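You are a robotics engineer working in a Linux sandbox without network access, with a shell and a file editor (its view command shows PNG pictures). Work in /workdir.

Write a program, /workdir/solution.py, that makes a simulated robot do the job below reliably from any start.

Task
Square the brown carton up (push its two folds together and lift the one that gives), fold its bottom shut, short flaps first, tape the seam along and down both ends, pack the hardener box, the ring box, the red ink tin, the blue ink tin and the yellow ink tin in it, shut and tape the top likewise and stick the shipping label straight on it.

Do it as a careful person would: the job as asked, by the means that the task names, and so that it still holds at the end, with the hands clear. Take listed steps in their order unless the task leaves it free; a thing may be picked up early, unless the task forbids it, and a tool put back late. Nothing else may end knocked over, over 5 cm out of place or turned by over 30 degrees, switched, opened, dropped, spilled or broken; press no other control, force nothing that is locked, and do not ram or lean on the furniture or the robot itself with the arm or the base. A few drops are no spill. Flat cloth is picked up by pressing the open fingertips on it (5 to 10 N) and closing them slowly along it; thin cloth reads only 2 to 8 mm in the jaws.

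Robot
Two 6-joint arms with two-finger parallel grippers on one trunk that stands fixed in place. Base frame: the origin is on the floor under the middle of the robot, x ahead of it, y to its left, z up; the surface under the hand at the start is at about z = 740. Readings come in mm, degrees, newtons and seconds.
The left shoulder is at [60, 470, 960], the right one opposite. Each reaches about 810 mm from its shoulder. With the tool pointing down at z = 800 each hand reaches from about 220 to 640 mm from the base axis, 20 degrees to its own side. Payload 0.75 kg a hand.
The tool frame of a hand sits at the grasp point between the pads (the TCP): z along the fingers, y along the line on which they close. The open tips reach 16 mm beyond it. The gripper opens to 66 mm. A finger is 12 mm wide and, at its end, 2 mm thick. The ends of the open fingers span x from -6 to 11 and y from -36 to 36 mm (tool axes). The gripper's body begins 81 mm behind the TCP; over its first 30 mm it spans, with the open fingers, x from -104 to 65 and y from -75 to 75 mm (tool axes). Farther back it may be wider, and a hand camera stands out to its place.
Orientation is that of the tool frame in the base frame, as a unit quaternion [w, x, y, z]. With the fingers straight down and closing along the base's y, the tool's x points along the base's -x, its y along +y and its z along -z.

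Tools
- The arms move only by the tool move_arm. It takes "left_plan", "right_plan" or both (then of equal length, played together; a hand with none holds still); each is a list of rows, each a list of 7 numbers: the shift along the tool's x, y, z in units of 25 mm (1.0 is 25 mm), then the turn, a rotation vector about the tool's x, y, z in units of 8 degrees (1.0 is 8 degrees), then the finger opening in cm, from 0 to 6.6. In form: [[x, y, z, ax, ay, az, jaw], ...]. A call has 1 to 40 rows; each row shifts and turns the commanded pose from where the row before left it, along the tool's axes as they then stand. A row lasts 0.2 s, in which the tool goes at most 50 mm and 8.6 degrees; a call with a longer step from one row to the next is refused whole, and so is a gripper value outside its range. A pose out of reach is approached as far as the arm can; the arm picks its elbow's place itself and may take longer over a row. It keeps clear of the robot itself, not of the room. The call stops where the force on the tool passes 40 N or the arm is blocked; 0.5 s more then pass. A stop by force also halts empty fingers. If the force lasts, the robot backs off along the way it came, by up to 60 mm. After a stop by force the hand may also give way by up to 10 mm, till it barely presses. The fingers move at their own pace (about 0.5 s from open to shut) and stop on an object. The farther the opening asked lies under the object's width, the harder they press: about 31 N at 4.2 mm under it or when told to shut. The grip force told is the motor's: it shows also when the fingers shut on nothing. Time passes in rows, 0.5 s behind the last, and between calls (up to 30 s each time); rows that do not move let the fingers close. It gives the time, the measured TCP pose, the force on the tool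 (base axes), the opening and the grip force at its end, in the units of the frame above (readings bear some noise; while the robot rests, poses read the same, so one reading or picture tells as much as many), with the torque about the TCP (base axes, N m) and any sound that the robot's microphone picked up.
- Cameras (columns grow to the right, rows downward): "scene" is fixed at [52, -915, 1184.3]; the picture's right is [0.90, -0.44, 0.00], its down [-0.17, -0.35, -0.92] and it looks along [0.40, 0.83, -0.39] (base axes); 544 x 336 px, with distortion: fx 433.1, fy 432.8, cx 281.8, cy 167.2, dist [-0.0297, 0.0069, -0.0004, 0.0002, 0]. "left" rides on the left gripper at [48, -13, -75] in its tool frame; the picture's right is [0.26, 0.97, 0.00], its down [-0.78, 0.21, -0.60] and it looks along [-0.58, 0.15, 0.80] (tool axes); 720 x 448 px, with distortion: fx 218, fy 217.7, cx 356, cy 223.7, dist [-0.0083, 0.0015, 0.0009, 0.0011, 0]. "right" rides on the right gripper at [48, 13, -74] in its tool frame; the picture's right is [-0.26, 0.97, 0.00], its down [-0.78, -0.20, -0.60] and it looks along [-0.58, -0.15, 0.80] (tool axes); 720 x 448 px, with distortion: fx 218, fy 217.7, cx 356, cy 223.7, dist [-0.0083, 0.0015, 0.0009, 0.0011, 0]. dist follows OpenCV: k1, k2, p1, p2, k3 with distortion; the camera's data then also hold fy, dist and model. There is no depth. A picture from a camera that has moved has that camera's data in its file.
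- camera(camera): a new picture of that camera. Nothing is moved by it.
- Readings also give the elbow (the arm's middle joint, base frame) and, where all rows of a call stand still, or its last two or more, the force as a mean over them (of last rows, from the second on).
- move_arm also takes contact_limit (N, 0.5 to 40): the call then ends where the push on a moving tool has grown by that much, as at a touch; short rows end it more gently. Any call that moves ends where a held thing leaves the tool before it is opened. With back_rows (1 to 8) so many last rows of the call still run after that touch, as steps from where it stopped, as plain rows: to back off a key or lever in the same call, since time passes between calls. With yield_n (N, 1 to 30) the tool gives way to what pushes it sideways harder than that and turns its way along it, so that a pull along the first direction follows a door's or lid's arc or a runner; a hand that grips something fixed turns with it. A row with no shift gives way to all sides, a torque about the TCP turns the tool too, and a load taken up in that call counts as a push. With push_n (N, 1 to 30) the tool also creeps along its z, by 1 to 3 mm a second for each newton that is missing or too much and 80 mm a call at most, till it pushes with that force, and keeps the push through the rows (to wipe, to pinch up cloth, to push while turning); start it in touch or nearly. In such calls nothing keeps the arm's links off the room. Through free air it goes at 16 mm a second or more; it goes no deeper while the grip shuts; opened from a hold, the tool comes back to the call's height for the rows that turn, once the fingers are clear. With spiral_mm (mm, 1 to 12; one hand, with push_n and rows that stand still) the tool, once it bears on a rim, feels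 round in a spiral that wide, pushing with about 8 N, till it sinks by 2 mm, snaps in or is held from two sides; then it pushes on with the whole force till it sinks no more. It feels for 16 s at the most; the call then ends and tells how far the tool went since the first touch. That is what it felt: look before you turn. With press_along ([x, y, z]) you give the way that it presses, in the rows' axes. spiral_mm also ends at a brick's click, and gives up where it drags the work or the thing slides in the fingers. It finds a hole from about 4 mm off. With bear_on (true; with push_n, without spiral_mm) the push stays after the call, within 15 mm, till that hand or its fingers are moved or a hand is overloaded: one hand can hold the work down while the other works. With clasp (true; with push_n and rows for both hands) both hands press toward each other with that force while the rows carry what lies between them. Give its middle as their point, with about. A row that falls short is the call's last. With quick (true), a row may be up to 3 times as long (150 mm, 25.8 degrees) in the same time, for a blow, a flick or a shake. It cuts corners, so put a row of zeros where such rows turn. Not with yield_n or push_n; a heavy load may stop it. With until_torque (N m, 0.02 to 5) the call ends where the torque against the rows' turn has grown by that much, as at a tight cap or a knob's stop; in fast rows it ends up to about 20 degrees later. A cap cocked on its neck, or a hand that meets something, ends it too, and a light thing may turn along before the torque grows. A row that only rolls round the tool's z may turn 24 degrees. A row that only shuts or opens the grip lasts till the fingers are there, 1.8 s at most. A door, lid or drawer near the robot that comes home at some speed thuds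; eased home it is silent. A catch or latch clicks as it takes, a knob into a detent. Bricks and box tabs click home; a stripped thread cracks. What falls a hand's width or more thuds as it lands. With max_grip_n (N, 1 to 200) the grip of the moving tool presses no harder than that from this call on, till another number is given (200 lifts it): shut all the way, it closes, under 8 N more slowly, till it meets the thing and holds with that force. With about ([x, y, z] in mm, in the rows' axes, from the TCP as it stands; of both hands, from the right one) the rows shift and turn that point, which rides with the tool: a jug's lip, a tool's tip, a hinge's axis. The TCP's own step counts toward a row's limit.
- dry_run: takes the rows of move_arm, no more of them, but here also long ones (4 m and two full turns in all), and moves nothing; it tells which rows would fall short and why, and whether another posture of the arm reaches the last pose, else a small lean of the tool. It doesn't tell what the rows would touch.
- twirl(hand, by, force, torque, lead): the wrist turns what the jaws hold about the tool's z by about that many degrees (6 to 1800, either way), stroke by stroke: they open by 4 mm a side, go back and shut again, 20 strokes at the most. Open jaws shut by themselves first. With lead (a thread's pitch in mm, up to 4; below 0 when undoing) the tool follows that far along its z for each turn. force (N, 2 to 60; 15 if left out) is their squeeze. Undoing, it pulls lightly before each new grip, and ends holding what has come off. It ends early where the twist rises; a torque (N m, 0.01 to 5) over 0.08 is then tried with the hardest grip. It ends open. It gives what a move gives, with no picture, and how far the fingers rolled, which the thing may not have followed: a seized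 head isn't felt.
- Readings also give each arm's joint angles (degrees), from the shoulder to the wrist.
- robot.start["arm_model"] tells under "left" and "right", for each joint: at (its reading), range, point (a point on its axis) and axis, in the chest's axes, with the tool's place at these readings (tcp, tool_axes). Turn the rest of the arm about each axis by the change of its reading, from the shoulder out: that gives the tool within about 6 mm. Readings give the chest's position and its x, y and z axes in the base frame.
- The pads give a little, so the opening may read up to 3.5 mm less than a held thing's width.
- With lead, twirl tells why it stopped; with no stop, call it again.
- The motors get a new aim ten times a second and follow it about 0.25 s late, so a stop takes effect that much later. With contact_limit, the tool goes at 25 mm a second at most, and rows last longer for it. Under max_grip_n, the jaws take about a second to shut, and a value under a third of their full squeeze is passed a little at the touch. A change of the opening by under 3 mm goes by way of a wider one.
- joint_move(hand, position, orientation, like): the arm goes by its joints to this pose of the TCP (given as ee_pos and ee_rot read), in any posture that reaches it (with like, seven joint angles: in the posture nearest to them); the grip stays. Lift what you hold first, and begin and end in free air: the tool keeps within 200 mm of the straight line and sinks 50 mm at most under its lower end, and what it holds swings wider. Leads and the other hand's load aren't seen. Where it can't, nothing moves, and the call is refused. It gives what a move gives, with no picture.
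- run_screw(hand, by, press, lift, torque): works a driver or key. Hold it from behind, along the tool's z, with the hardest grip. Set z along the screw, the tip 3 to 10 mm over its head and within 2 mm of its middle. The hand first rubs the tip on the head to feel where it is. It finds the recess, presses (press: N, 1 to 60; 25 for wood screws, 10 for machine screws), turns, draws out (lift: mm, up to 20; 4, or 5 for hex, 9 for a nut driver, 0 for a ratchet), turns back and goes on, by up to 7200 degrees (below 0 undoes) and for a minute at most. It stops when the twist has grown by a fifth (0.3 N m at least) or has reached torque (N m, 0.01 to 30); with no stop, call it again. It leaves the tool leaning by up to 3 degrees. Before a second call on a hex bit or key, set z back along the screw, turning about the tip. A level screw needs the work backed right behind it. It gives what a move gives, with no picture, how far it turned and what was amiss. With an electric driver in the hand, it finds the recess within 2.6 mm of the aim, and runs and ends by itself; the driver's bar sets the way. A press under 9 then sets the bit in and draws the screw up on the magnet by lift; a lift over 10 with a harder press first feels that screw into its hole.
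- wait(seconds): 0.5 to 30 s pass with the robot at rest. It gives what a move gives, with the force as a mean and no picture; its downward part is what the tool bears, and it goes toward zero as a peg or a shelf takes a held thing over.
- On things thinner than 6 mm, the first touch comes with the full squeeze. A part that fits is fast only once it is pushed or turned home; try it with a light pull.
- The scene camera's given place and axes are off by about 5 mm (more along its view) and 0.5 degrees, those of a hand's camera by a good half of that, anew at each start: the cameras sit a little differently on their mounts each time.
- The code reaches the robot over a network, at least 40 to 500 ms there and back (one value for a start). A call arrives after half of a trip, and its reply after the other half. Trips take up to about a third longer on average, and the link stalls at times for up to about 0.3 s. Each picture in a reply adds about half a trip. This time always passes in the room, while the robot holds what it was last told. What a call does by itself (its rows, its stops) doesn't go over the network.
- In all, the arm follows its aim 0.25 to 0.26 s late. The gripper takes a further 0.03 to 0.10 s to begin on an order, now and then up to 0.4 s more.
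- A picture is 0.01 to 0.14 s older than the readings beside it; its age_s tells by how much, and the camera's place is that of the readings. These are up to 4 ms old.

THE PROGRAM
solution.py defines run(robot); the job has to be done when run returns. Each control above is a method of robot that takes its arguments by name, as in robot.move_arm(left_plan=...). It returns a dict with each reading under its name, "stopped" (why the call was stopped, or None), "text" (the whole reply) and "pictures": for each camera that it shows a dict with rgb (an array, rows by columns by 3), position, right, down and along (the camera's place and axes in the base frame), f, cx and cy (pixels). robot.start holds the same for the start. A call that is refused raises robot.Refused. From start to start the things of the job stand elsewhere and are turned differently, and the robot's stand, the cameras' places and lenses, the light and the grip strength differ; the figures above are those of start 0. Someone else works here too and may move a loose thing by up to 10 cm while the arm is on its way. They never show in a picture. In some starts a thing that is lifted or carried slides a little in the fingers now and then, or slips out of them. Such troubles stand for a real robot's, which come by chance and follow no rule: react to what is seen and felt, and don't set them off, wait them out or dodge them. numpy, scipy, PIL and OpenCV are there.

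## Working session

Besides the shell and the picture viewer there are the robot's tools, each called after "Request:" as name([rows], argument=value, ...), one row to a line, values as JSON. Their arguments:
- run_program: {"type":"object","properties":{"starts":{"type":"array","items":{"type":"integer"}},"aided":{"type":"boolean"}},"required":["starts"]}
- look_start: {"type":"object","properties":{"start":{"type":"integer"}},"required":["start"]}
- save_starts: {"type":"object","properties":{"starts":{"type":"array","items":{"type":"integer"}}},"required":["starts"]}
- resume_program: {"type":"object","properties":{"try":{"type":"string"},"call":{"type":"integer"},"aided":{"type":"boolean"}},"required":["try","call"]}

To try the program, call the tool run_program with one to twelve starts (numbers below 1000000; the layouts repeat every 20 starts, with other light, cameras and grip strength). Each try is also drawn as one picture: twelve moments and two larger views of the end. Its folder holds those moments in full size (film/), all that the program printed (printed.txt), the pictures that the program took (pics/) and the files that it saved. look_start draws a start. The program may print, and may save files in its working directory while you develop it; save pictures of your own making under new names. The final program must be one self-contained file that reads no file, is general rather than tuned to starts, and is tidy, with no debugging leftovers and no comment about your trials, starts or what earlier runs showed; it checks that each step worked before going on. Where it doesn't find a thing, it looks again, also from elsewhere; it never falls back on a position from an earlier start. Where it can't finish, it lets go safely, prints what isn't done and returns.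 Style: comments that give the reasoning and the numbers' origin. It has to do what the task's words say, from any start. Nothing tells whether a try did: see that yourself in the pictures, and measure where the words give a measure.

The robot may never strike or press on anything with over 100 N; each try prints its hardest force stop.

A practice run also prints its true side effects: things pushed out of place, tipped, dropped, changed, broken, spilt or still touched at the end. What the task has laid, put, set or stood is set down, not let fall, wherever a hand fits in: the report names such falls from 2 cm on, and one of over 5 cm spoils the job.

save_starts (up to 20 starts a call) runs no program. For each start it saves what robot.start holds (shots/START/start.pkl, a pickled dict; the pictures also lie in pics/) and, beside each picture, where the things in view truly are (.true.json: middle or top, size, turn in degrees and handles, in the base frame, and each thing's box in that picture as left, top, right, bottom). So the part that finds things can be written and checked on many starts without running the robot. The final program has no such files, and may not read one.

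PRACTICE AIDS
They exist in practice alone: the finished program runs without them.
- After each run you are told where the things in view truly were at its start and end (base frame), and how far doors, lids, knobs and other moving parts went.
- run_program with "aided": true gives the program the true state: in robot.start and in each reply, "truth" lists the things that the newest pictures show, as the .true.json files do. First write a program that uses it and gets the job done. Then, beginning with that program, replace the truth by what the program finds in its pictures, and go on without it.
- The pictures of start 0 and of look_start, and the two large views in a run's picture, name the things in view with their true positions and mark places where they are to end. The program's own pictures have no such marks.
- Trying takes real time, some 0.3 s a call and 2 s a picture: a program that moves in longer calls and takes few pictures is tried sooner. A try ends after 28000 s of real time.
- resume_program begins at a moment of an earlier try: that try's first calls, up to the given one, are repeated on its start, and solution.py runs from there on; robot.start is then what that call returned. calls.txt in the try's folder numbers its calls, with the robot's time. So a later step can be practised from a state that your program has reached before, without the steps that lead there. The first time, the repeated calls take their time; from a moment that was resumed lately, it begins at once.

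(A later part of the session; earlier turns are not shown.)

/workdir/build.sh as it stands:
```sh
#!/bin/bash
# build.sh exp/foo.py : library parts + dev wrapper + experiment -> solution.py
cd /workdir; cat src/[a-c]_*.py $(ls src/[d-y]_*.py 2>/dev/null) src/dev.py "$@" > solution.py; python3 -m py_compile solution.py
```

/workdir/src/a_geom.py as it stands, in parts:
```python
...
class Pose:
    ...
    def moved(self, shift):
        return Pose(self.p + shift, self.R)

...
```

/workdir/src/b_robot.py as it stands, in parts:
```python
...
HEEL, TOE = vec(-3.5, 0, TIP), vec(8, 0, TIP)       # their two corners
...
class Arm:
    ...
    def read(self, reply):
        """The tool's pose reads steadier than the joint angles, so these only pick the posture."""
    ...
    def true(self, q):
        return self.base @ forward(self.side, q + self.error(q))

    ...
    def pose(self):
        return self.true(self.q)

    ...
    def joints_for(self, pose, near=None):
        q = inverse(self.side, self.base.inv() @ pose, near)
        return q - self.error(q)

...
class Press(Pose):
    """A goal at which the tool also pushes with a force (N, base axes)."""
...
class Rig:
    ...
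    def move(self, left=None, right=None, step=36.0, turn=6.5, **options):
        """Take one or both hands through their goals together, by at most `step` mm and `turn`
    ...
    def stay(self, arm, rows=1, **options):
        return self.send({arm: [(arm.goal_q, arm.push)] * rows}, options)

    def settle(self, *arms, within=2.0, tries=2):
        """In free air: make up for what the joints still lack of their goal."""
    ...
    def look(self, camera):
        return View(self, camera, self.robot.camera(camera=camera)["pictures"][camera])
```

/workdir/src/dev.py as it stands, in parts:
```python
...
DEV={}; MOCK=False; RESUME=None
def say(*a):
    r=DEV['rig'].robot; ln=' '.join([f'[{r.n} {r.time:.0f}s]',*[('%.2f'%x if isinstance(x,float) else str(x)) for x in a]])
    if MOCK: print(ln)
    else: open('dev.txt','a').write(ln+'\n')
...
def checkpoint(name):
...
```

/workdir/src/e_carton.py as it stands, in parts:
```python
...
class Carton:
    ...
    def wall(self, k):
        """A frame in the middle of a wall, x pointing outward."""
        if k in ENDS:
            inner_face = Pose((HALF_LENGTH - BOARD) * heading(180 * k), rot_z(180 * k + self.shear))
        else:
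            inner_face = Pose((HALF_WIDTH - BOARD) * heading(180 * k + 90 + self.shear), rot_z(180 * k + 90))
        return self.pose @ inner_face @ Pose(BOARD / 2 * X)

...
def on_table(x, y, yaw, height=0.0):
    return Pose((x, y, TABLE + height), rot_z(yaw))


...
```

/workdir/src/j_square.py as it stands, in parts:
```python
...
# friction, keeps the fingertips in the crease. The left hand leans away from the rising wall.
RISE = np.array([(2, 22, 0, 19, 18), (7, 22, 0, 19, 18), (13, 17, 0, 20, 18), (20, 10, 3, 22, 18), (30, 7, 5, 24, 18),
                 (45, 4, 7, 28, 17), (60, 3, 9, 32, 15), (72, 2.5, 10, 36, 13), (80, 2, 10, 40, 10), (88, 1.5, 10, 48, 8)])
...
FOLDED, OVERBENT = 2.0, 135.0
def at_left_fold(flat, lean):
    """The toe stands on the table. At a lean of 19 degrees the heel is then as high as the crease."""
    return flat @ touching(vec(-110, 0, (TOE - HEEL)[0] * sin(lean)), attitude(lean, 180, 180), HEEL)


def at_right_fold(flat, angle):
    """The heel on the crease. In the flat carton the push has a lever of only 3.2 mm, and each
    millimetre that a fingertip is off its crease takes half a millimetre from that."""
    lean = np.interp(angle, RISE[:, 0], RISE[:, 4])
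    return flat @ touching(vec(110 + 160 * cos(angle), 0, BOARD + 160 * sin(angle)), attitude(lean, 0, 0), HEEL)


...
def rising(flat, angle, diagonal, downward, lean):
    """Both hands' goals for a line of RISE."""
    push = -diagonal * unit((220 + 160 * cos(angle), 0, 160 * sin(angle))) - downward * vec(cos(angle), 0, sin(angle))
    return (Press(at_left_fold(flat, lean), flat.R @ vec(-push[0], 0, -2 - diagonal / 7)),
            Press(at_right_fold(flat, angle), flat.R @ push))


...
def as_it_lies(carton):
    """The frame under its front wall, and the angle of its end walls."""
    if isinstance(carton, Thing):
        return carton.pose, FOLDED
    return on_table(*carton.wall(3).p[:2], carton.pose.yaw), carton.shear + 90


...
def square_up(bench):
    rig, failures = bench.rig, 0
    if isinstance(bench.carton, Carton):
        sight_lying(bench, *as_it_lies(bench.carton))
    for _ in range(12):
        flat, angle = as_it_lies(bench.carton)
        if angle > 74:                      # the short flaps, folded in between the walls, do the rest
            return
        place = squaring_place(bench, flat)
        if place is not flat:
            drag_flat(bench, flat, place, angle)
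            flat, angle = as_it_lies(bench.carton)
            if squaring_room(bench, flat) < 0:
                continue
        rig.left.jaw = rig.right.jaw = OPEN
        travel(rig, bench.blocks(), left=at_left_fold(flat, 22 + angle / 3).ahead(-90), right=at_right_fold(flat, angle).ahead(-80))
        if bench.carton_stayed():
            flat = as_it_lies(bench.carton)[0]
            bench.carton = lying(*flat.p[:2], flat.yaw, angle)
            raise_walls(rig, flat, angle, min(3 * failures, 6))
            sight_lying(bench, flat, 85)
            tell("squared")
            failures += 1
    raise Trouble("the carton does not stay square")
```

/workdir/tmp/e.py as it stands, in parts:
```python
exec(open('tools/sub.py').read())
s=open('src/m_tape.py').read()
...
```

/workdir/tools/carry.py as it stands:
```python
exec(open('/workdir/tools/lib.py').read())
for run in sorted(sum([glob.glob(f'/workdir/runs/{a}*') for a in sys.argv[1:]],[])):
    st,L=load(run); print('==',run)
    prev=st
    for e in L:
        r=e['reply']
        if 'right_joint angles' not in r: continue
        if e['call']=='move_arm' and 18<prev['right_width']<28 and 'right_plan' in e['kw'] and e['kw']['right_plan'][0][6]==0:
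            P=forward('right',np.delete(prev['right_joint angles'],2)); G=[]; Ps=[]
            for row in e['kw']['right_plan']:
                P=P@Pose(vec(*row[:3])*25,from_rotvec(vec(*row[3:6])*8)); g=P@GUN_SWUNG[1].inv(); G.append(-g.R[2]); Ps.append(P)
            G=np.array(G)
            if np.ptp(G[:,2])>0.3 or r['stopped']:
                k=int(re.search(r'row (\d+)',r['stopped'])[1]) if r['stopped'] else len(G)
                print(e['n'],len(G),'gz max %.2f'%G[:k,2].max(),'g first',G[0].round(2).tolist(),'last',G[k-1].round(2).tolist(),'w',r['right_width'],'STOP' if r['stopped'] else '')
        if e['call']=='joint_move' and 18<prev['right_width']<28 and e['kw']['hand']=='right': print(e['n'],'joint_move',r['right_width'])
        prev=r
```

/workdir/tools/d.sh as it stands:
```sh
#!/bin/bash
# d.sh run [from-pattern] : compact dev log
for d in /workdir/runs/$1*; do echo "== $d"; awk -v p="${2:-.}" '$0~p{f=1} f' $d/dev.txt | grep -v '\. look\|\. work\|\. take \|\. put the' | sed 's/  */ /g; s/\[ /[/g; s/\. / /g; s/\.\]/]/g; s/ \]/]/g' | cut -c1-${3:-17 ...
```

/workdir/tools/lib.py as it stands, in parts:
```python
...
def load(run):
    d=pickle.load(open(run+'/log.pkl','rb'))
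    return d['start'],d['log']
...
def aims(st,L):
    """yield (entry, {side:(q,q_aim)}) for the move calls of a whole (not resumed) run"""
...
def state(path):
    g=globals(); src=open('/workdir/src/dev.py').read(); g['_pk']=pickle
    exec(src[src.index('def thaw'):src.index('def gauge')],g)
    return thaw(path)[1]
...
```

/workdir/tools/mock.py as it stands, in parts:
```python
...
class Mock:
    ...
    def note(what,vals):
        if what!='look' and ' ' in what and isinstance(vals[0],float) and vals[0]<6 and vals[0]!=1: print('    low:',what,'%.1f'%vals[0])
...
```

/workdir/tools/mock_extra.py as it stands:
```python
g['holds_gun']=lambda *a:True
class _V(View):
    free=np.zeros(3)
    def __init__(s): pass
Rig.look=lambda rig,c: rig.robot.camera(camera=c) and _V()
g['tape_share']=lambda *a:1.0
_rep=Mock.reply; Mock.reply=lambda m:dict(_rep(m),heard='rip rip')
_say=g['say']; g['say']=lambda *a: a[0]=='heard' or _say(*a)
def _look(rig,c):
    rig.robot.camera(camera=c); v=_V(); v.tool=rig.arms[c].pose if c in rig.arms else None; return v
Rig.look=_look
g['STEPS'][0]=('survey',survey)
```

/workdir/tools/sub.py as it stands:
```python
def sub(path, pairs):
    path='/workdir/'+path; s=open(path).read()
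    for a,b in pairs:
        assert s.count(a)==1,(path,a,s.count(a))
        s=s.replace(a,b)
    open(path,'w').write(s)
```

```bash
cd /workdir; tools/d.sh 065_start29 'CHECKPOINT clear' 190 | awk '/CHECKPOINT square/{exit} {print}' | grep -v 'carton still' | cut -c1-170 | head -70
```

```text
== /workdir/runs/065_start29
[77 120s] CHECKPOINT clear wall=111
[77 120s]  square the carton up 17.56 P[320 -100 740]z[0.0, 0.0, 1.0]y-90
[77 120s]  slide the carton along 13.81 P[-81 0 24]z[0.09, -0.01, -1.0]y176 [68 43 67 -0 65 0]
[77 120s]  slide the carton along 24.50 P[200 -1 28]z[-0.0, 0.09, -1.0]y-88 [29 15 116 -0 44 0]
[81 126s]  carton 0.80 [0.2 -1.2 0]
[90 139s]  carton 0.83 [-1 -1.2 0]
[100 152s] rise: L err[0.9 -0.6 2] F[-4 24 9] w64 R err[2.1 2.4 1.8] F[0 -17 -3] w66 | C[324 -174 754] y-87.8 W 2/2 B 0 0 0? 0? T 0 -0 0? -0?
[102 160s] rise: L err[-0.2 -1.8 2.9] F[-2 3 8] w64 R err[1.8 -8.1 -6.4] F[-2 -3 -1] w66 | C[320 -193 746] y-86.5 W 2/2 B 0 0 0 0? T 0 -0 0 0
[105 164s] alone: L err[2.5 -0 2.5] F[3 -2 -1] w64 R err[2.5 -7.4 -6.4] F[-2 -2 0] w66 | C[320 -193 746] y-86.5 W 2/2 B 0 0 0 0 T 0 0 0 0
[107 167s] 115: L err[1 0.5 3] F[2 -2 -2] w64 R err[7.5 -7.1 -5.3] F[-2 -2 0] w66 | C[320 -193 746] y-86.5 W 2/2 B 0 0 0 0 T 0 0 0 0
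[110 176s] over: L err[0.8 1.3 3.1] F[2 -1 -2] w64 R err[8.9 -4.6 -0.8] F[-2 -3 0] w66 | C[320 -193 746] y-86.5 W 2/2 B 0 0? 0 0? T 0 0? 0 0
[115 184s]  carton 0.15 [327 -115 -88 91]
[115 184s]  carton 0.92 [314 -113 -86 3]
[115 184s] squared: L err[-1.6 3.3 -0.1] F[1 0 -2] w64 R err[-1.9 -9.5 -3.9] F[4 1 2] w66 | C[320 -193 746] y-86.5 W 2/2 B 0 0 0 0 T 0? 0 0 0
[115 184s]  square the carton up 18.30 P[320 -100 740]z[0.0, 0.0, 1.0]y-90
[115 184s]  slide the carton along 20.09 P[-85 -2 23]z[0.32, 0.13, -0.94]y-157 [64 36 83 -0 41 0]
[115 184s]  slide the carton along 23.60 P[201 -1 28]z[-0.04, 0.08, -1.0]y-63 [31 4 131 -0 39 0]
[128 203s]  carton 0.92 [320 -106 -89 3]
[142 224s] rise: L err[-29.6 -34.6 10.2] F[-2 2 2] w66 R err[-5.4 25.4 4.5] F[-0 0 -3] w66 | C[321 -207 746] y-91.2 W 2/2 B -0 0 0? 0 T 0? 0 0? 0
[144 232s] rise: L err[-5 -3.5 2.6] F[-2 3 8] w66 R err[2.1 -8.4 -6.3] F[-2 -2 0] w66 | C[321 -207 746] y-91.2 W 2/2 B -0 0 0 0 T 0 0 0 0
[147 236s] alone: L err[1.4 -5.3 3.5] F[3 -1 -2] w66 R err[2.1 -8 -6.1] F[-2 -1 -0] w66 | C[321 -207 746] y-91.2 W 2/2 B -0 0 0 0 T 0 0 0 0
[149 239s] 115: L err[-0 -4.7 3.5] F[3 -1 -3] w66 R err[6.4 -7.8 -3.6] F[-2 -4 0] w66 | C[321 -207 746] y-91.2 W 2/2 B -0 0 0 0 T 0 0 0 0
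[152 249s] over: L err[-0.5 -4.2 3.7] F[2 -1 -2] w66 R err[9.1 -5.5 0.8] F[-2 -3 1] w66 | C[321 -207 746] y-91.2 W 2/2? B -0 0? 0 0 T 0 0? 0 0
[157 257s]  carton 0.14 [321 -99 -90 88]
[157 257s]  carton 0.90 [321 -126 -91 3]
[157 257s] squared: L err[-6.9 0.9 -1.5] F[2 -0 -2] w66 R err[-3.9 -11.3 -3.2] F[4 0 1] w66 | C[321 -207 746] y-91.2 W 2/2 B -0 0 0 0 T 0? 0 0 0
[157 257s]  square the carton up 17.85 P[320 -100 740]z[0.0, 0.0, 1.0]y-90
[157 257s]  slide the carton along 17.23 P[-85 -3 23]z[0.3, 0.16, -0.94]y-152 [63 39 77 0 44 -0]
[157 257s]  slide the carton along 22.50 P[201 39 28]z[-0.04, 0.08, -1.0]y-64 [26 8 127 0 41 -0]
[170 276s]  carton 0.91 [320 -105 -90 3]
[183 295s] rise: L err[-37.6 -36.1 10.2] F[-2 3 1] w66 R err[-4.5 28.2 4.2] F[0 -0 -3] w66 | C[307 -217 746] y-85.5 W 2/2 B -0 0 0? 0 T 0? 0 0? 0
[185 304s] rise: L err[-3.2 -3.4 2.5] F[-2 2 7] w66 R err[3 -7.3 -7.5] F[-3 -3 -0] w66 | C[307 -217 746] y-85.5 W 2/2 B -0 0 0 0 T 0 0 0 0
[188 308s] alone: L err[2.3 -3.4 3] F[3 -1 -3] w66 R err[3.5 -6.6 -7.3] F[-1 -3 -1] w66 | C[307 -217 746] y-85.5 W 2/2 B -0 0? 0 0 T 0 0 0 0
[190 311s] 115: L err[1.3 -2.5 2.9] F[3 -2 -2] w66 R err[6.4 -6.5 -3.4] F[-2 -3 0] w66 | C[307 -217 746] y-85.5 W 2/2 B -0 0? 0 0 T 0 0 0 0
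[193 320s] over: L err[0.6 -2.1 2.9] F[2 -1 -2] w66 R err[8.1 -3.7 -0.3] F[-2 -3 0] w66 | C[307 -217 746] y-85.5 W 2/2? B -0 0? 0 0? T 0 0? 0 0
[198 328s]  carton 0.12 [314 -93 -92 87]
[198 328s]  carton 0.42 [309 -135 -87 17]
[198 328s]  carton 0.86 [300 -136 -85 -72]
[198 328s] squared: L err[-6.3 1.5 -3.2] F[1 0 -1] w66 R err[-1.1 -13.3 -4.8] F[4 1 1] w66 | C[307 -217 746] y-85.5 W 2/2 B -0 0 0? 0 T 0 0 0 0
[198 328s]  square the carton up 17.21 P[320 -100 740]z[0.0, 0.0, 1.0]y-90
[198 328s]  slide the carton along 17.69 P[-85 -2 23]z[0.32, 0.11, -0.94]y-161 [66 39 78 0 43 -0]
[198 328s]  slide the carton along 22.50 P[200 39 28]z[-0.03, 0.08, -1.0]y-70 [25 7 128 0 40 -0]
[211 350s]  carton 0.90 [315 -108 -88 3]
[224 369s] rise: L err[-30 -39.6 11.3] F[-1 3 -0] w66 R err[-6 29.1 4.2] F[1 0 -4] w66 | C[313 -223 746] y-85.8 W 2/2 B -0 0 0? 0 T 0? 0 0? 0
[226 378s] rise: L err[-3.5 -5.4 2.3] F[-3 4 10] w66 R err[2.7 -8.3 -4.3] F[-2 -2 -1] w66 | C[313 -223 746] y-85.8 W 2/2 B -0 0 0 0 T 0 0 0 0
[229 381s] alone: L err[0.2 -2.7 5] F[4 -3 -2] w66 R err[3 -7.8 -4] F[-2 -2 1] w66 | C[313 -223 746] y-85.8 W 2/2 B -0 0? 0 0 T 0 0 0 0
[231 385s] 115: L err[-0.9 -1.8 4.6] F[2 -1 -2] w66 R err[6.8 -7.9 -3.2] F[-2 -3 -0] w66 | C[313 -223 746] y-85.8 W 2/2 B -0 0? 0 0 T 0 0 0 0
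[234 394s] over: L err[-1.3 -1.3 4.7] F[1 -1 -2] w66 R err[7.9 -3.8 1.5] F[-2 -3 0] w66 | C[313 -223 746] y-85.8 W 2/2? B -0 0? 0 0? T 0 0? 0 0
[239 402s]  carton 0.10 [322 -110 -87 92]
[239 402s]  carton 0.90 [306 -142 -85 3]
[239 402s] squared: L err[-4.9 2.1 -3.3] F[-1 -0 -2] w66 R err[-2.7 -12.9 -2.8] F[2 1 0] w66 | C[313 -223 746] y-85.8 W 2/2 B -0 0 0 0 T 0? 0 0 0
[239 402s]  square the carton up 17.09 P[320 -100 740]z[0.0, 0.0, 1.0]y-90
[239 402s]  slide the carton along 16.37 P[-85 -2 23]z[0.32, 0.12, -0.94]y-160 [66 40 75 -0 45 0]
[239 402s]  slide the carton along 22.50 P[200 39 28]z[-0.03, 0.08, -1.0]y-71 [24 7 127 0 40 -0]
[252 422s]  carton 0.91 [319 -108 -90 3]
[265 442s] rise: L err[-0.1 -2.1 1.9] F[-4 34 12] w66 R err[2.9 2.3 3.4] F[-1 -23 -2] w66 | C[323 -182 754] y-90.7 W 8/8 B -0 0 0? 0? T 0 0 0? 0?
[267 451s] rise: L err[-0.3 -2.7 2.2] F[-4 9 14] w66 R err[3.2 -4.5 2.2] F[-4 -4 12] w66 | C[322 -110 826] y-90.7 W 88/88 B -0 0 0? 0? T 0 0 0? 0
[270 454s] alone: L err[1.8 -5.3 3.3] F[3 -2 -2] w66 R err[3.4 -4 2.4] F[-5 -4 10] w66 | C[322 -110 824] y-90.7 W 87/87 B -0 0 0? 0 T 0 0 0? 0
[272 458s] 115: L err[0.7 -4.8 3.2] F[2 -2 -2] w66 R err[4.1 -2 3.8] F[-3 -1 7] w66 | C[324 -72 816] y-90.7 W 115/115 B -0 0 0? 0 T 0? 0 0? 0
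[275 467s] over: L err[0 -4.3 3.3] F[2 -1 -2] w66 R err[9.6 -5.1 3.7] F[-3 -5 4] w66 | C[327 -53 800] y-90.2 W 135/135 B -0 0 0? 0 T 0? 0 0 0
[280 475s]  carton 0.88 [323 -111 -90 90]
[280 475s] squared: L err[-6.7 -0.3 -2.1] F[0 1 -1] w66 R err[-3.3 -13.3 -4.7] F[2 1 1] w66 | C[325 -111 824] y-90.2 W 91/91 B -0 0 0? 0 T 0 0 0? 0
```

```bash
cd /workdir; for d in runs/04[6-9]* runs/06*; do [ -f $d/dev.txt ] && grep -q 'rise:' $d/dev.txt && { echo -n "$(basename $d): "; grep 'rise:' $d/dev.txt | awk 'NR%2==1' | sed -E 's/.*rise: //; s/  */ /g; s/\[ /[/g; s/\. / /g; s/\.\]/]/g; s/ B .*//; s/ w6[0-9]//g' | sed '2,$s/^/             /'; }; done; python3 - <<'E'
exec(open('/workdir/tools/lib.py').read())
D=state('065_start29/ck_square.pkl'); rig=D['rig']; G=D['G']
st,L=load('/workdir/runs/065_start29')
for e,o in aims(st,L):
    n=e['n']; r=e['reply']
    if 91<=n<=99 or 132<=n<=141 or 256<=n<=264:
        s=''
        for a in rig.arms.values():
            a.read(r); P=a.pose; s+=f" | heel{P@HEEL} toe z {(P@TOE)[2]:.1f} F{a.force.round()} aim{(a.true(o[a.side][1])@HEEL-P@HEEL).round()}"
        print(n,len(e['kw'].get('right_plan',[])),s)
E
```

```text
047_start10: L err[-1.8 0.4 -0.2] F[-2 21 4] R err[-2.4 5.8 0.4] F[2 -15 -2] | C[326 -237 753] y-89.5 W 7/7
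             L err[-4 -4.4 0.4] F[5 -2 -2] R err[1.6 1.6 2.4] F[-1 -2 -2] | C[324 -163 792] y-93.9 W 47/28?
047_start14: L err[-0.4 -1.1 0.7] F[-3 18 4] R err[-2.8 3.5 -2 ] F[4 -18 -2] | C[414 -156 752] y-78.3 W 6/6
             L err[-7.4 -8 0.9] F[4 -3 -1] R err[-3.4 8.7 1.1] F[-0 -0 -2] | C[381 -59 778] y-83.8 W 25/25
             L err[-3.4 -2.7 1.9] F[1 1 -1] R err[-0.1 3.7 1.4] F[-0 -3 -1] | C[378 -37 803] y-83.5 W 47/47
             L err[0 0 0] F[-0 0 5] R err[0 0 0] F[-2 0 -0] | C[382 -3 784] y-86.4 W 30/30
048_start14: L err[-0.3 0.8 0.7] F[-7 25 10] R err[-2.7 5.4 -1.2] F[5 -17 -2] | C[413 -156 753] y-78.5 W 6/6
060_start20: L err[-1.4 1.2 0.6] F[-6 22 6] R err[-2.8 8 -0.7] F[6 -15 -2] | C[372 -193 753] y-78.3 W 6/6
060_start21: L err[0.5 -1.3 0.6] F[-7 23 2] R err[-2.9 4.2 0.6] F[5 -17 -3] | C[394 -133 755] y-80.1 W 8/8
064_start21: L err[-0.7 0.7 0.4] F[-6 22 6] R err[-5.3 5.6 -1.5] F[3 -16 -2] | C[393 -132 753] y-79.6 W 7/7
064_start22: L err[1.4 -0.9 -0.5] F[-0 20 3] R err[-0.4 3.6 0.4] F[1 -18 -2] | C[320 -152 754] y-88.2 W 7/7
064_start23: L err[-1.2 1.3 -0.6] F[-5 24 7] R err[-5.2 6.7 -2.8] F[3 -16 -2] | C[389 -195 753] y-78.8 W 6/6
064_start24: L err[-1.8 -0.6 0.6] F[-1 19 6] R err[1.7 5.4 1.5] F[-1 -15 -2] | C[323 -194 754] y-89.7 W 8/8
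065_start25: L err[0.3 1.9 0.9] F[-4 20 6] R err[-3.3 7.1 -2.2] F[5 -15 -2] | C[395 -190 752] y-78.7 W 6/6
065_start26: L err[0.1 0.4 1 ] F[-5 22 6] R err[-1.5 4.8 -1.9] F[7 -16 -2] | C[394 -198 753] y-78.5 W 6/6
065_start27: L err[-2.8 1.6 -1.2] F[-3 21 4] R err[-4.5 6.3 -0.7] F[2 -17 -2] | C[329 -196 754] y-83.0 W 7/7
065_start28: L err[-1 0.9 0 ] F[-6 21 6] R err[-1.9 5.5 -0.4] F[5 -17 -2] | C[396 -198 754] y-80.0 W 7/7
065_start29: L err[0.9 -0.6 2 ] F[-4 24 9] R err[2.1 2.4 1.8] F[0 -17 -3] | C[324 -174 754] y-87.8 W 2/2
             L err[-29.6 -34.6 10.2] F[-2 2 2] R err[-5.4 25.4 4.5] F[-0 0 -3] | C[321 -207 746] y-91.2 W 2/2
             L err[-37.6 -36.1 10.2] F[-2 3 1] R err[-4.5 28.2 4.2] F[0 -0 -3] | C[307 -217 746] y-85.5 W 2/2
             L err[-30 -39.6 11.3] F[-1 3 -0] R err[-6 29.1 4.2] F[1 0 -4] | C[313 -223 746] y-85.8 W 2/2
             L err[-0.1 -2.1 1.9] F[-4 34 12] R err[2.9 2.3 3.4] F[-1 -23 -2] | C[323 -182 754] y-90.7 W 8/8
065_start30: L err[-2.6 -0.1 -0.3] F[-0 19 5] R err[-0.9 6 0.4] F[2 -14 -3] | C[325 -238 753] y-89.0 W 6/6
91 5  | heel[316.   17.2 758.6] toe z 755.0 F[-2.  4.  1.] aim[-2. -3. -0.] | heel[ 333.2 -372.4  766. ] toe z 762.2 F[-2.  0.  2.] aim[ 4. -4. -3.]
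92 2  | heel[314.3  14.4 758. ] toe z 754.3 F[-0.  2.  1.] aim[-4. -0. -1.] | heel[ 334.4 -375.1  763.3] toe z 759.7 F[-3. -0.  2.] aim[ 3. -5. -1.]
93 2  | heel[314.   14.8 756.9] toe z 753.3 F[-1.  3.  1.] aim[-4. -1. -0.] | heel[ 332.4 -377.   763.5] toe z 759.9 F[ 3.  0. -2.] aim[ 1. -7.  3.]
94 3  | heel[313.5  15.8 745.9] toe z 742.2 F[-5.  8. 11.] aim[-3. -2. -6.] | heel[ 330.8 -376.7  747.8] toe z 744.2 F[0. 0. 2.] aim[-2. -6. -2.]
95 2  | heel[313.6  15.7 745.9] toe z 742.2 F[-5.  9. 12.] aim[-3. -2. -6.] | heel[ 335.  -376.8  748.4] toe z 744.8 F[-0.  1. -1.] aim[ 5. -7.  3.]
96 2  | heel[313.6  15.7 745.8] toe z 742.1 F[-5.  9. 13.] aim[-3. -2. -6.] | heel[ 333.4 -376.8  749.4] toe z 745.8 F[ 3.  1. -2.] aim[ 0. -7.  3.]
97 2  | heel[313.7  15.7 745.8] toe z 742.1 F[-4. 10. 13.] aim[-3. -2. -6.] | heel[ 332.7 -377.2  749.5] toe z 746.0 F[-1.  1. -2.] aim[ 5. -7.  2.]
98 4  | heel[313.7  15.7 745.8] toe z 742.1 F[-4.  9. 12.] aim[-3. -2. -6.] | heel[ 333.2 -362.2  750.5] toe z 746.9 F[-2. -1. -1.] aim[ 5. -4.  1.]
99 10  | heel[313.7  14.2 745.7] toe z 742.0 F[-4. 24.  9.] aim[-25. -32.  11.] | heel[ 334.8 -361.3  764.8] toe z 761.3 F[  0. -17.  -3.] aim[-5. 18.  5.]
133 5  | heel[323.7  13.  758.2] toe z 754.4 F[-2.  4.  2.] aim[-7. -5.  0.] | heel[ 320.8 -383.5  765.9] toe z 762.3 F[ 1. -0.  1.] aim[-1. -4. -3.]
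134 2  | heel[319.4  10.2 757.9] toe z 754.2 F[ 1.  0. -0.] aim[-7. -4.  4.] | heel[ 328.6 -382.3  766.3] toe z 762.7 F[-1.  0.  2.] aim[ 2. -4. -0.]
135 2  | heel[319.3  10.2 757.9] toe z 754.2 F[ 0.  0. -0.] aim[-7. -4.  4.] | heel[ 322.2 -382.5  765.8] toe z 762.2 F[ 3.  1. -3.] aim[ 1. -5.  2.]
136 3  | heel[318.2  11.1 745.6] toe z 742.0 F[-6. 10. 12.] aim[-6. -3. -5.] | heel[ 320.9 -381.5  750.5] toe z 746.9 F[1. 1. 2.] aim[-1. -5. -2.]
137 2  | heel[318.6  10.7 745.6] toe z 742.0 F[-5. 10. 10.] aim[-7. -3. -5.] | heel[ 326.6 -382.   751. ] toe z 747.4 F[-2. -1.  2.] aim[ 4. -6. -0.]
138 2  | heel[318.6  10.5 745.6] toe z 741.9 F[-5. 10. 12.] aim[-7. -3. -5.] | heel[ 323.4 -382.4  750.1] toe z 746.7 F[ 3. -1. -3.] aim[ 1. -5.  2.]
139 2  | heel[318.7  10.4 745.7] toe z 742.0 F[-6.  9. 11.] aim[-7. -3. -5.] | heel[ 323.7 -382.2  751.2] toe z 747.6 F[-1.  0. -2.] aim[ 8. -7.  4.]
140 4  | heel[318.8  10.3 745.7] toe z 742.0 F[-6.  8. 10.] aim[-7. -3. -5.] | heel[ 327.8 -368.3  752.4] toe z 748.9 F[-2. -0.  1.] aim[ 4. -4.  2.]
141 10  | heel[287.7 -24.9 754.4] toe z 750.2 F[-2.  2.  2.] aim[-6. -4.  4.] | heel[ 318.4 -343.   767.6] toe z 763.9 F[-0.  0. -3.] aim[ 5. -3.  4.]
257 5  | heel[318.    7.7 757.8] toe z 754.1 F[-2.  4.  1.] aim[-3. -4.  1.] | heel[ 318.1 -385.3  766.2] toe z 762.6 F[1. 0. 2.] aim[ 1. -5. -3.]
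258 2  | heel[318.2   7.5 757.4] toe z 753.7 F[-3.  3.  2.] aim[-3. -4.  2.] | heel[ 321.3 -384.3  767.2] toe z 763.6 F[-3. -1.  1.] aim[ 7. -4. -1.]
259 3  | heel[318.6   7.7 745.7] toe z 742.0 F[-5.  9. 12.] aim[-5. -3. -5.] | heel[ 323.1 -383.7  752.3] toe z 748.7 F[ 0. -1.  3.] aim[ 4. -5. -2.]
260 2  | heel[318.7   7.8 745.8] toe z 742.0 F[-5.  9. 12.] aim[-5. -3. -5.] | heel[ 317.8 -384.2  750.6] toe z 747.0 F[-0.  1.  1.] aim[ 1. -6. -3.]
261 2  | heel[318.7   7.8 745.8] toe z 742.0 F[-5.  9. 12.] aim[-5. -3. -5.] | heel[ 321.1 -384.1  750.4] toe z 746.8 F[-4.  0.  1.] aim[ 7. -6. -1.]
262 2  | heel[318.7   7.8 745.8] toe z 742.0 F[-4. 10. 13.] aim[-5. -3. -5.] | heel[ 321.1 -383.9  750.6] toe z 747.0 F[ 1. -0. -1.] aim[ 4. -8.  0.]
263 4  | heel[318.7   7.8 745.8] toe z 742.0 F[-3. 10. 14.] aim[-5. -3. -5.] | heel[ 321.7 -369.7  751.1] toe z 747.5 F[-2. -0.  1.] aim[ 7. -4. -0.]
264 11  | heel[318.8   6.3 745.6] toe z 741.9 F[-4. 34. 12.] aim[-41. -43.  15.] | heel[ 323.2 -368.3  766.3] toe z 762.8 F[ -1. -23.  -2.] aim[-2. 22.  4.]
```

```bash
cd /workdir
cat > exp/sq1.py <<'E'
RESUME='065_start29/ck_clear.pkl'
def W():
    rig=DEV['rig']; rig.look('scene'); T=rig.robot.truth
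    s=''
    for a in rig.arms.values():
        P=a.pose; s+=f" heelz {(P@(HEEL+34*Y))[2]-740:.1f} {(P@(HEEL-34*Y))[2]-740:.1f} F{a.force.round()}"
    say('W',T['brown carton left wall']['now'],T['brown carton right wall']['now'],s)
def raise_walls(rig, flat, angle, harder):
    along, left, right = flat.R[:, 0], rig.left, rig.right
    checkpoint('above')
    flat = flat.moved(-6 * along)
    stop, beside = Press(at_left_fold(flat, 19), -2 * Z), at_right_fold(flat, angle).moved(13 * along)
    rig.move(stop.moved(15 * Z), beside.moved(15 * Z), step=15)
    rig.settle(left, right)
    rig.move(stop, beside, step=5)
    rig.settle(right, within=0.7, tries=3)
    rig.move(right=Press(at_right_fold(flat, angle), -2 * along), step=4)
    W(); rig.look('left'); rig.look('right')
    rig.move(*rising(flat,2,22,0,19),step=3); W(); rig.look('left'); rig.look('right')
    rig.move(*rising(flat,7,22,0,19),step=3); W(); rig.look('left'); rig.look('right')
    for k in range(4):
        rig.stay(right,10); W()
    for f in (24,26,28):
        rig.move(*rising(flat,7,f,0,19),step=3); W()
    raise KeyError
def main(bench): square_up(bench)
E
./build.sh exp/sq1.py
```

```text
(no output)
```

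Request:
resume_program(try="065_start29", call=77, aided=true)

```text
start 29: the program ran to its end; ended at 169 s after 47 calls; force stops 0; side effects: sp carton is still touched; sp carton right is still touched; sp carton back is still touched; sp carton left is still touched; picture: runs/067_start29/film.png
truly, at the start (base frame, mm): hardener box middle [356.0, 300.0, 756.0], turned -37.0 degrees; brown carton inside top [260.0, -130.0, 823.0], turned -63.0 degrees; ring box middle [347.0, 77.0, 752.0], turned 174.0 degrees; ink tin middle [247.0, 113.0, 760.0], turned 109.0 degrees; ink tin middle [393.0, 165.0, 760.0], turned 10.0 degrees; ink tin middle [236.0, 284.0, 760.0], turned -17.0 degrees; shipping label middle [474.0, 207.0, 815.0], turned -89.0 degrees; label feeder middle [500.0, 208.0, 777.0], turned -89.0 degrees; brown carton left wall middle [286.0, -83.0, 748.0], turned to 2.0 degrees (shut 90.0, open 0.0); brown carton left bottom flap middle [208.0, -123.0, 748.0], turned to 0.0 degrees (shut 90.0, open 0.0); brown carton left top flap middle [364.0, -44.0, 748.0], turned to 0.0 degrees (shut 90.0, open 0.0); brown carton front bottom flap middle [218.0, -152.0, 742.0], turned to 0.0 degrees (shut 90.0, open 0.0); brown carton front top flap middle [381.0, -69.0, 742.0], turned to 0.0 degrees (shut 90.0, open 0.0); brown carton back wall middle [372.0, -253.0, 751.0], turned to 178.0 degrees (shut 90.0, open 0.0); brown carton back bottom flap middle [290.0, -294.0, 751.0], turned to 0.0 degrees (shut 90.0, open 0.0); brown carton back top flap middle [453.0, -211.0, 751.0], turned to -0.0 degrees (shut 90.0, open 0.0)
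truly, at the end (base frame, mm): brown carton middle [317.0, -92.0, 742.0], turned -86.0 degrees; hardener box middle [356.0, 300.0, 756.0], turned -37.0 degrees; brown carton inside top [272.0, -95.0, 824.0], turned -86.0 degrees; ring box middle [378.0, 418.0, 752.0], turned -136.0 degrees; ink tin middle [456.0, 343.0, 760.0], turned 159.0 degrees; ink tin middle [561.0, 357.0, 760.0], turned 9.0 degrees; ink tin middle [236.0, 284.0, 760.0], turned -17.0 degrees; shipping label middle [474.0, 207.0, 815.0], turned -89.0 degrees; brown carton left wall middle [315.0, -61.0, 757.0], turned to 8.2 degrees (shut 90.0, open 0.0); brown carton right wall middle [329.0, -282.0, 753.0], turned to 8.2 degrees (shut 90.0, open 0.0); brown carton back wall middle [327.0, -250.0, 768.0], turned to 171.8 degrees (shut 90.0, open 0.0); brown carton left bottom flap middle [227.0, -67.0, 757.0], turned to 0.0 degrees (shut 90.0, open 0.0); brown carton left top flap middle [402.0, -56.0, 757.0], turned to 0.0 degrees (shut 90.0, open 0.0); brown carton right top flap middle [416.0, -276.0, 753.0], turned to -0.0 degrees (shut 90.0, open 0.0); brown carton right bottom flap middle [242.0, -287.0, 753.0], turned to 0.0 degrees (shut 90.0, open 0.0); red tape gun middle [391.0, -502.0, 769.0], turned 24.0 degrees
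truly, parts that move: brown carton left wall turns from 90 (shut) to 0 (open) degrees: 2 at the start, 2 to 8.2 on the way, 8.2 at the end; brown carton left bottom flap turns from 90 (shut) to 0 (open) degrees: 0 at the start, 0 to 0 on the way, 0 at the end; brown carton left top flap turns from 90 (shut) to 0 (open) degrees: 0 at the start, 0 to 0 on the way, 0 at the end; brown carton front bottom flap turns from 90 (shut) to 0 (open) degrees: 0 at the start, 0 to 0.1 on the way, 0.1 at the end; brown carton front top flap turns from 90 (shut) to 0 (open) degrees: 0 at the start, 0 to 0 on the way, 0 at the end; brown carton back wall turns from 90 (shut) to 0 (open) degrees: 178 at the start, 171.8 to 178 on the way, 171.8 at the end; brown carton back bottom flap turns from 90 (shut) to 0 (open) degrees: 0 at the start, 0 to 0 on the way, 0 at the end; brown carton back top flap turns from 90 (shut) to 0 (open) degrees: -0 at the start, -0.1 to -0 on the way, -0.1 at the end
Traceback (most recent call last):
  File "solution.py", line 2700, in run
  File "solution.py", line 2772, in main
  File "solution.py", line 1722, in square_up
  File "solution.py", line 2771, in raise_walls
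KeyError
```

```bash
cd /workdir; tools/d.sh 067 'CHECKPOINT above'; R=runs/067_start29; ls $R | grep -E 'left|right' | tr '\n' ' '; python3 - <<'E'
import cv2,glob,numpy as np
R='/workdir/runs/067_start29/'
L=sorted(glob.glob(R+'c1*_left.png')); Rr=sorted(glob.glob(R+'c1*_right.png'))
rows=[np.hstack([cv2.resize(cv2.imread(f)[150:290,250:480],None,fx=2.2,fy=2.2,interpolation=cv2.INTER_CUBIC) for f in F]) for F in (L,Rr)]
cv2.imwrite('/workdir/tmp/m.png',np.vstack(rows))
E
```

```text
== /workdir/runs/067_start29
[91 140s] CHECKPOINT above wall=17
[100 150s] W 2.00 2.00 heelz 5.9 5.8 F[-5 9 15] heelz 9.2 8.6 F[-0 -0 -1]
[104 152s] W 2.00 2.00 heelz 5.8 5.8 F[-4 24 8] heelz 8.8 8.7 F[2 -16 -2]
[108 154s] W 7.40 7.40 heelz 5.8 5.8 F[-2 20 7] heelz 22.4 22.3 F[1 -15 -3]
[112 157s] W 7.60 7.60 heelz 5.8 5.8 F[-3 22 8] heelz 23.1 22.8 F[0 -17 -2]
[114 160s] W 7.70 7.70 heelz 5.8 5.8 F[-3 23 9] heelz 23.3 23.2 F[0 -17 -1]
[116 163s] W 7.80 7.80 heelz 5.8 5.8 F[-4 23 9] heelz 23.7 23.6 F[0 -17 -1]
[118 166s] W 7.90 7.90 heelz 5.8 5.8 F[-3 23 9] heelz 23.9 23.9 F[0 -17 -1]
[120 167s] W 7.90 7.90 heelz 5.9 5.9 F[-0 21 9] heelz 24.0 23.9 F[1 -18 -2]
[122 168s] W 8.00 8.00 heelz 5.8 5.9 F[-1 23 8] heelz 24.2 24.1 F[2 -20 -1]
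[124 169s] W 8.20 8.20 heelz 5.9 5.7 F[-2 26 8] heelz 24.7 24.8 F[3 -22 -1]
[124 169s] Traceback (most recent call last):
 File "solution.py", line 2700, in run
 File "solution.py", line 2772, in main
 File "solution.py", line 1722, in square_up
 File "solution.py", line 2771, in raise_walls
KeyError

c079_left.png c080_right.png c088_left.png c089_right.png c101_left.png c102_right.png c105_left.png c106_right.png c109_left.png c110_right.png 
```

View /workdir/tmp/m.png

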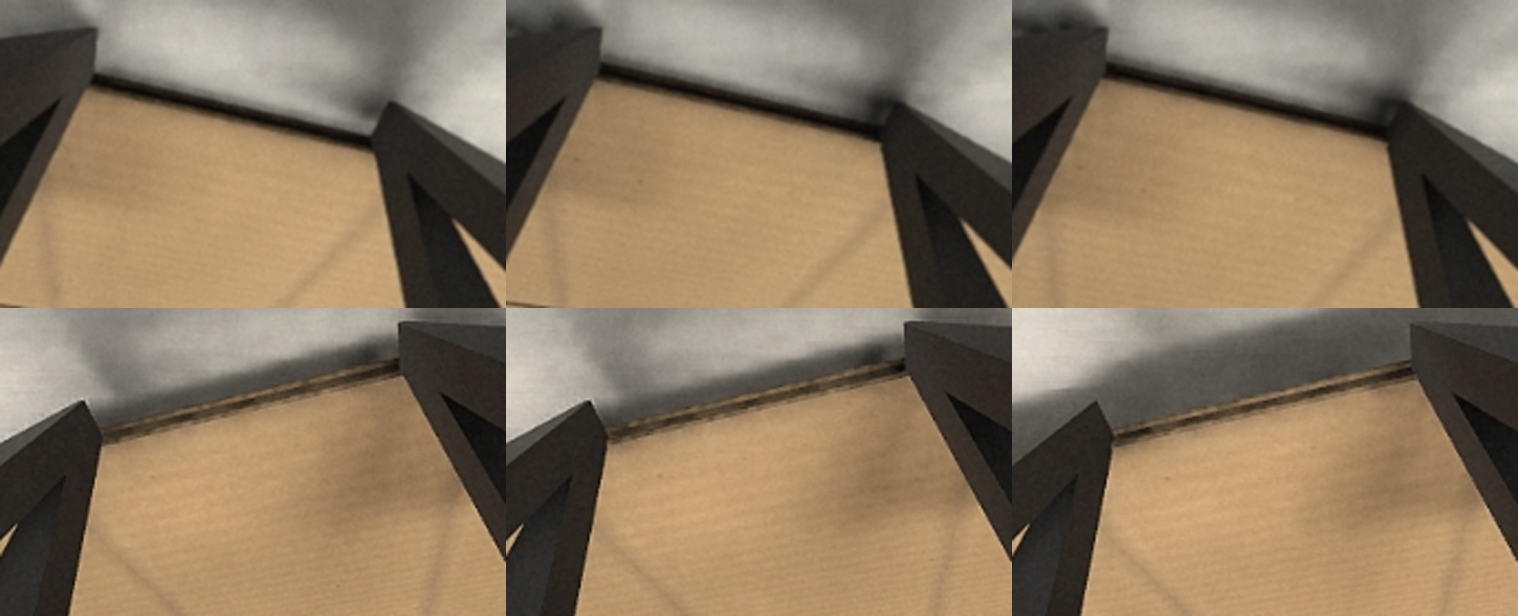

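```bash
cd /workdir
python3 - <<'E'
exec(open('tools/sub.py').read())
sub('src/j_square.py',[
('''def raise_walls(rig, flat, angle, harder):
    """From above the two folds: push them together, lift the right one and take it over."""
    along, left, right = flat.R[:, 0], rig.left, rig.right
    flat = flat.moved(-6 * along)           # the right hand shoves the carton against the left one
    stop, beside = Press(at_left_fold(flat, 19), -2 * Z), at_right_fold(flat, angle).moved(13 * along)
    rig.move(stop.moved(15 * Z), beside.moved(15 * Z), step=15)
    rig.settle(left, right)
    rig.move(stop, beside, step=5)
    rig.settle(right, within=0.7, tries=3)
    rig.move(right=Press(at_right_fold(flat, angle), -2 * along), step=4)
''','''def touch_crease(rig, crease, along):
    """The right heel comes up to its crease. The joints stick alike each time that they go the same
    way, so a miss in height is made up for by going it again."""
    arm = rig.right
    for _ in range(4):
        rig.move(right=[crease.moved(15 * along), Press(crease, -2 * along)], step=4)
        miss = (arm.pose @ HEEL - crease @ HEEL)[2]
        note("heel", (miss,))
        if abs(miss) < 0.6:
            return
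        arm.bias += arm.joints_for(crease.moved(-0.8 * miss * Z), arm.q) - arm.goal_q


def raise_walls(rig, flat, angle, harder, higher):
    """From above the two folds: push them together, lift the right one and take it over."""
    along, left, right = flat.R[:, 0], rig.left, rig.right
    flat = flat.moved(higher * Z - 6 * along)       # the right hand shoves the carton against the left one
    stop, beside = Press(at_left_fold(flat, 19), -2 * Z), at_right_fold(flat, angle).moved(13 * along)
    rig.move(stop.moved(15 * Z), beside.moved(15 * Z), step=15)
    rig.settle(left, right)
    rig.move(stop, beside, step=5)
    touch_crease(rig, at_right_fold(flat, angle), along)
'''),
('''    return on_table(*carton.wall(3).p[:2], carton.pose.yaw), carton.shear + 90
''','''    angle = carton.shear + 90
    return on_table(*carton.wall(3).p[:2], carton.pose.yaw), angle if angle > FOLDED + 2.5 else FOLDED
'''),
('''    """The frame under its front wall, and the angle of its end walls."""''','''    """The frame under its front wall, and the angle of its end walls, which is seen to 2 degrees."""'''),
('''            raise_walls(rig, flat, angle, min(3 * failures, 6))
''','''            raise_walls(rig, flat, angle, harder=min(3 * failures, 6), higher=(0, -1, 0.7)[failures % 3])
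'''),
('''RISE = np.array([(2, 22, 0, 19, 18), (7, 22, 0, 19, 18),''','''RISE = np.array([(2, 24, 0, 19, 18), (7, 23, 0, 19, 18),'''),
])
E
cat tools/mock.py
```

```text
#!/usr/bin/env python3
"""mock.py starts... : run solution.py on a purely kinematic robot with blind perception."""
import re,sys,os,pickle,json,glob,time
os.environ['OMP_NUM_THREADS']='1'
os.makedirs('/workdir/tmp/mock',exist_ok=True); os.chdir('/workdir/tmp/mock')
g={'__name__':'sol'}; exec(compile(open('/workdir/solution.py').read(),'/workdir/solution.py','exec'),g); g['MOCK']=True; globals().update({k:v for k,v in g.items() if not k.startswith('__')})
class Mock:
    class Refused(Exception): pass
    def __init__(self,s):
        self.start=pickle.load(open(f'/workdir/shots/{s}/start.pkl','rb')); self.t=0; self.pics=0; self.calls=0
        self.q={k:np.delete(self.start[k+'_joint angles'],2) for k in SIDES}; self.aim={k:Arm(k,self.start).aim for k in SIDES}; self.w={k:66 for k in SIDES}
        if g.get('RESUME'):
            d,dev=thaw(g['RESUME'])
            for k,a in dev['rig'].arms.items(): self.q[k]=a.q; self.aim[k]=a.aim; self.w[k]=a.width
    def reply(self):
        r=dict(self.start,stopped=None,text='',pictures={},time=self.t)
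        for k in SIDES:
            P=forward(k,self.q[k]); r[k+'_ee_pos']=P.p; r[k+'_ee_rot']=np.roll(Rotation.from_matrix(P.R).as_quat(),1)
            r[k+'_joint angles']=list(np.insert(self.q[k],2,0)); r[k+'_width']=self.w[k]; r[k+'_mean force']=[0,0,0]
        return r
    def move_arm(self,**kw):
        for k in SIDES:
            if k+'_plan' in kw: self.q[k]=DEV['rig'].arms[k].goal_q; self.w[k]=kw[k+'_plan'][-1][6]*10
        self.t+=0.8+0.2*len(kw.get('left_plan') or kw['right_plan']); self.calls+=1
        return self.reply()
    def joint_move(self,hand,like,**k): self.q[hand]=np.delete(like,2); self.t+=1; return self.reply()
    def wait(self,seconds): self.t+=seconds; return self.reply()
    def camera(self,camera): self.pics+=1; return dict(self.reply(),pictures={camera:self.start['pictures'][camera]})
def survey(b):
    D=pickle.load(open(f'/workdir/tmp/things{s}.pkl','rb')); b.table=Pose(*D['table']); b.carton.pose=on_table(*pickle.load(open(f'/workdir/tmp/cal{s}.pkl','rb'))['flat'])
    D['hardener box'],D['ring box']=D['h'],D['r']
    for t in (b.gun,b.feeder,b.leaflet,*b.items): t.pose=Pose(*D[t.name])
    travel(b.rig,UNKNOWN,**{k:Pose(v[-1][:3],attitude(*v[-1][3:])) for k,v in SURVEY.items()})
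Bench.survey=survey; g['fit']=lambda parts,start,*a,**k:(np.array(start,float),1.0); g['holds']=lambda *a:True
Rig.look=lambda rig,c: rig.robot.camera(camera=c) and None
exec(open('/workdir/tools/mock_extra.py').read())
quiet='-q' in sys.argv
if quiet:
    def note(what,vals):
        if what!='look' and ' ' in what and isinstance(vals[0],float) and vals[0]<6 and vals[0]!=1: print('    low:',what,'%.1f'%vals[0])
    g['note']=note; g['say']=lambda *a:'line ' in str(a[0]) and print('    ERR',' '.join(re.findall(r'in (\w+)\n',a[0])),a[0].strip().split('\n')[-1],*a[1:])
for s in [int(a) for a in sys.argv[1:] if a!='-q'] or [4]:
    m=Mock(s); t=time.time(); g['run'](m); print(s,'mock: robot time %.0f s, %d calls, %d pics, cpu %.1f s'%(m.t,m.calls,m.pics,time.time()-t),flush=True)
```

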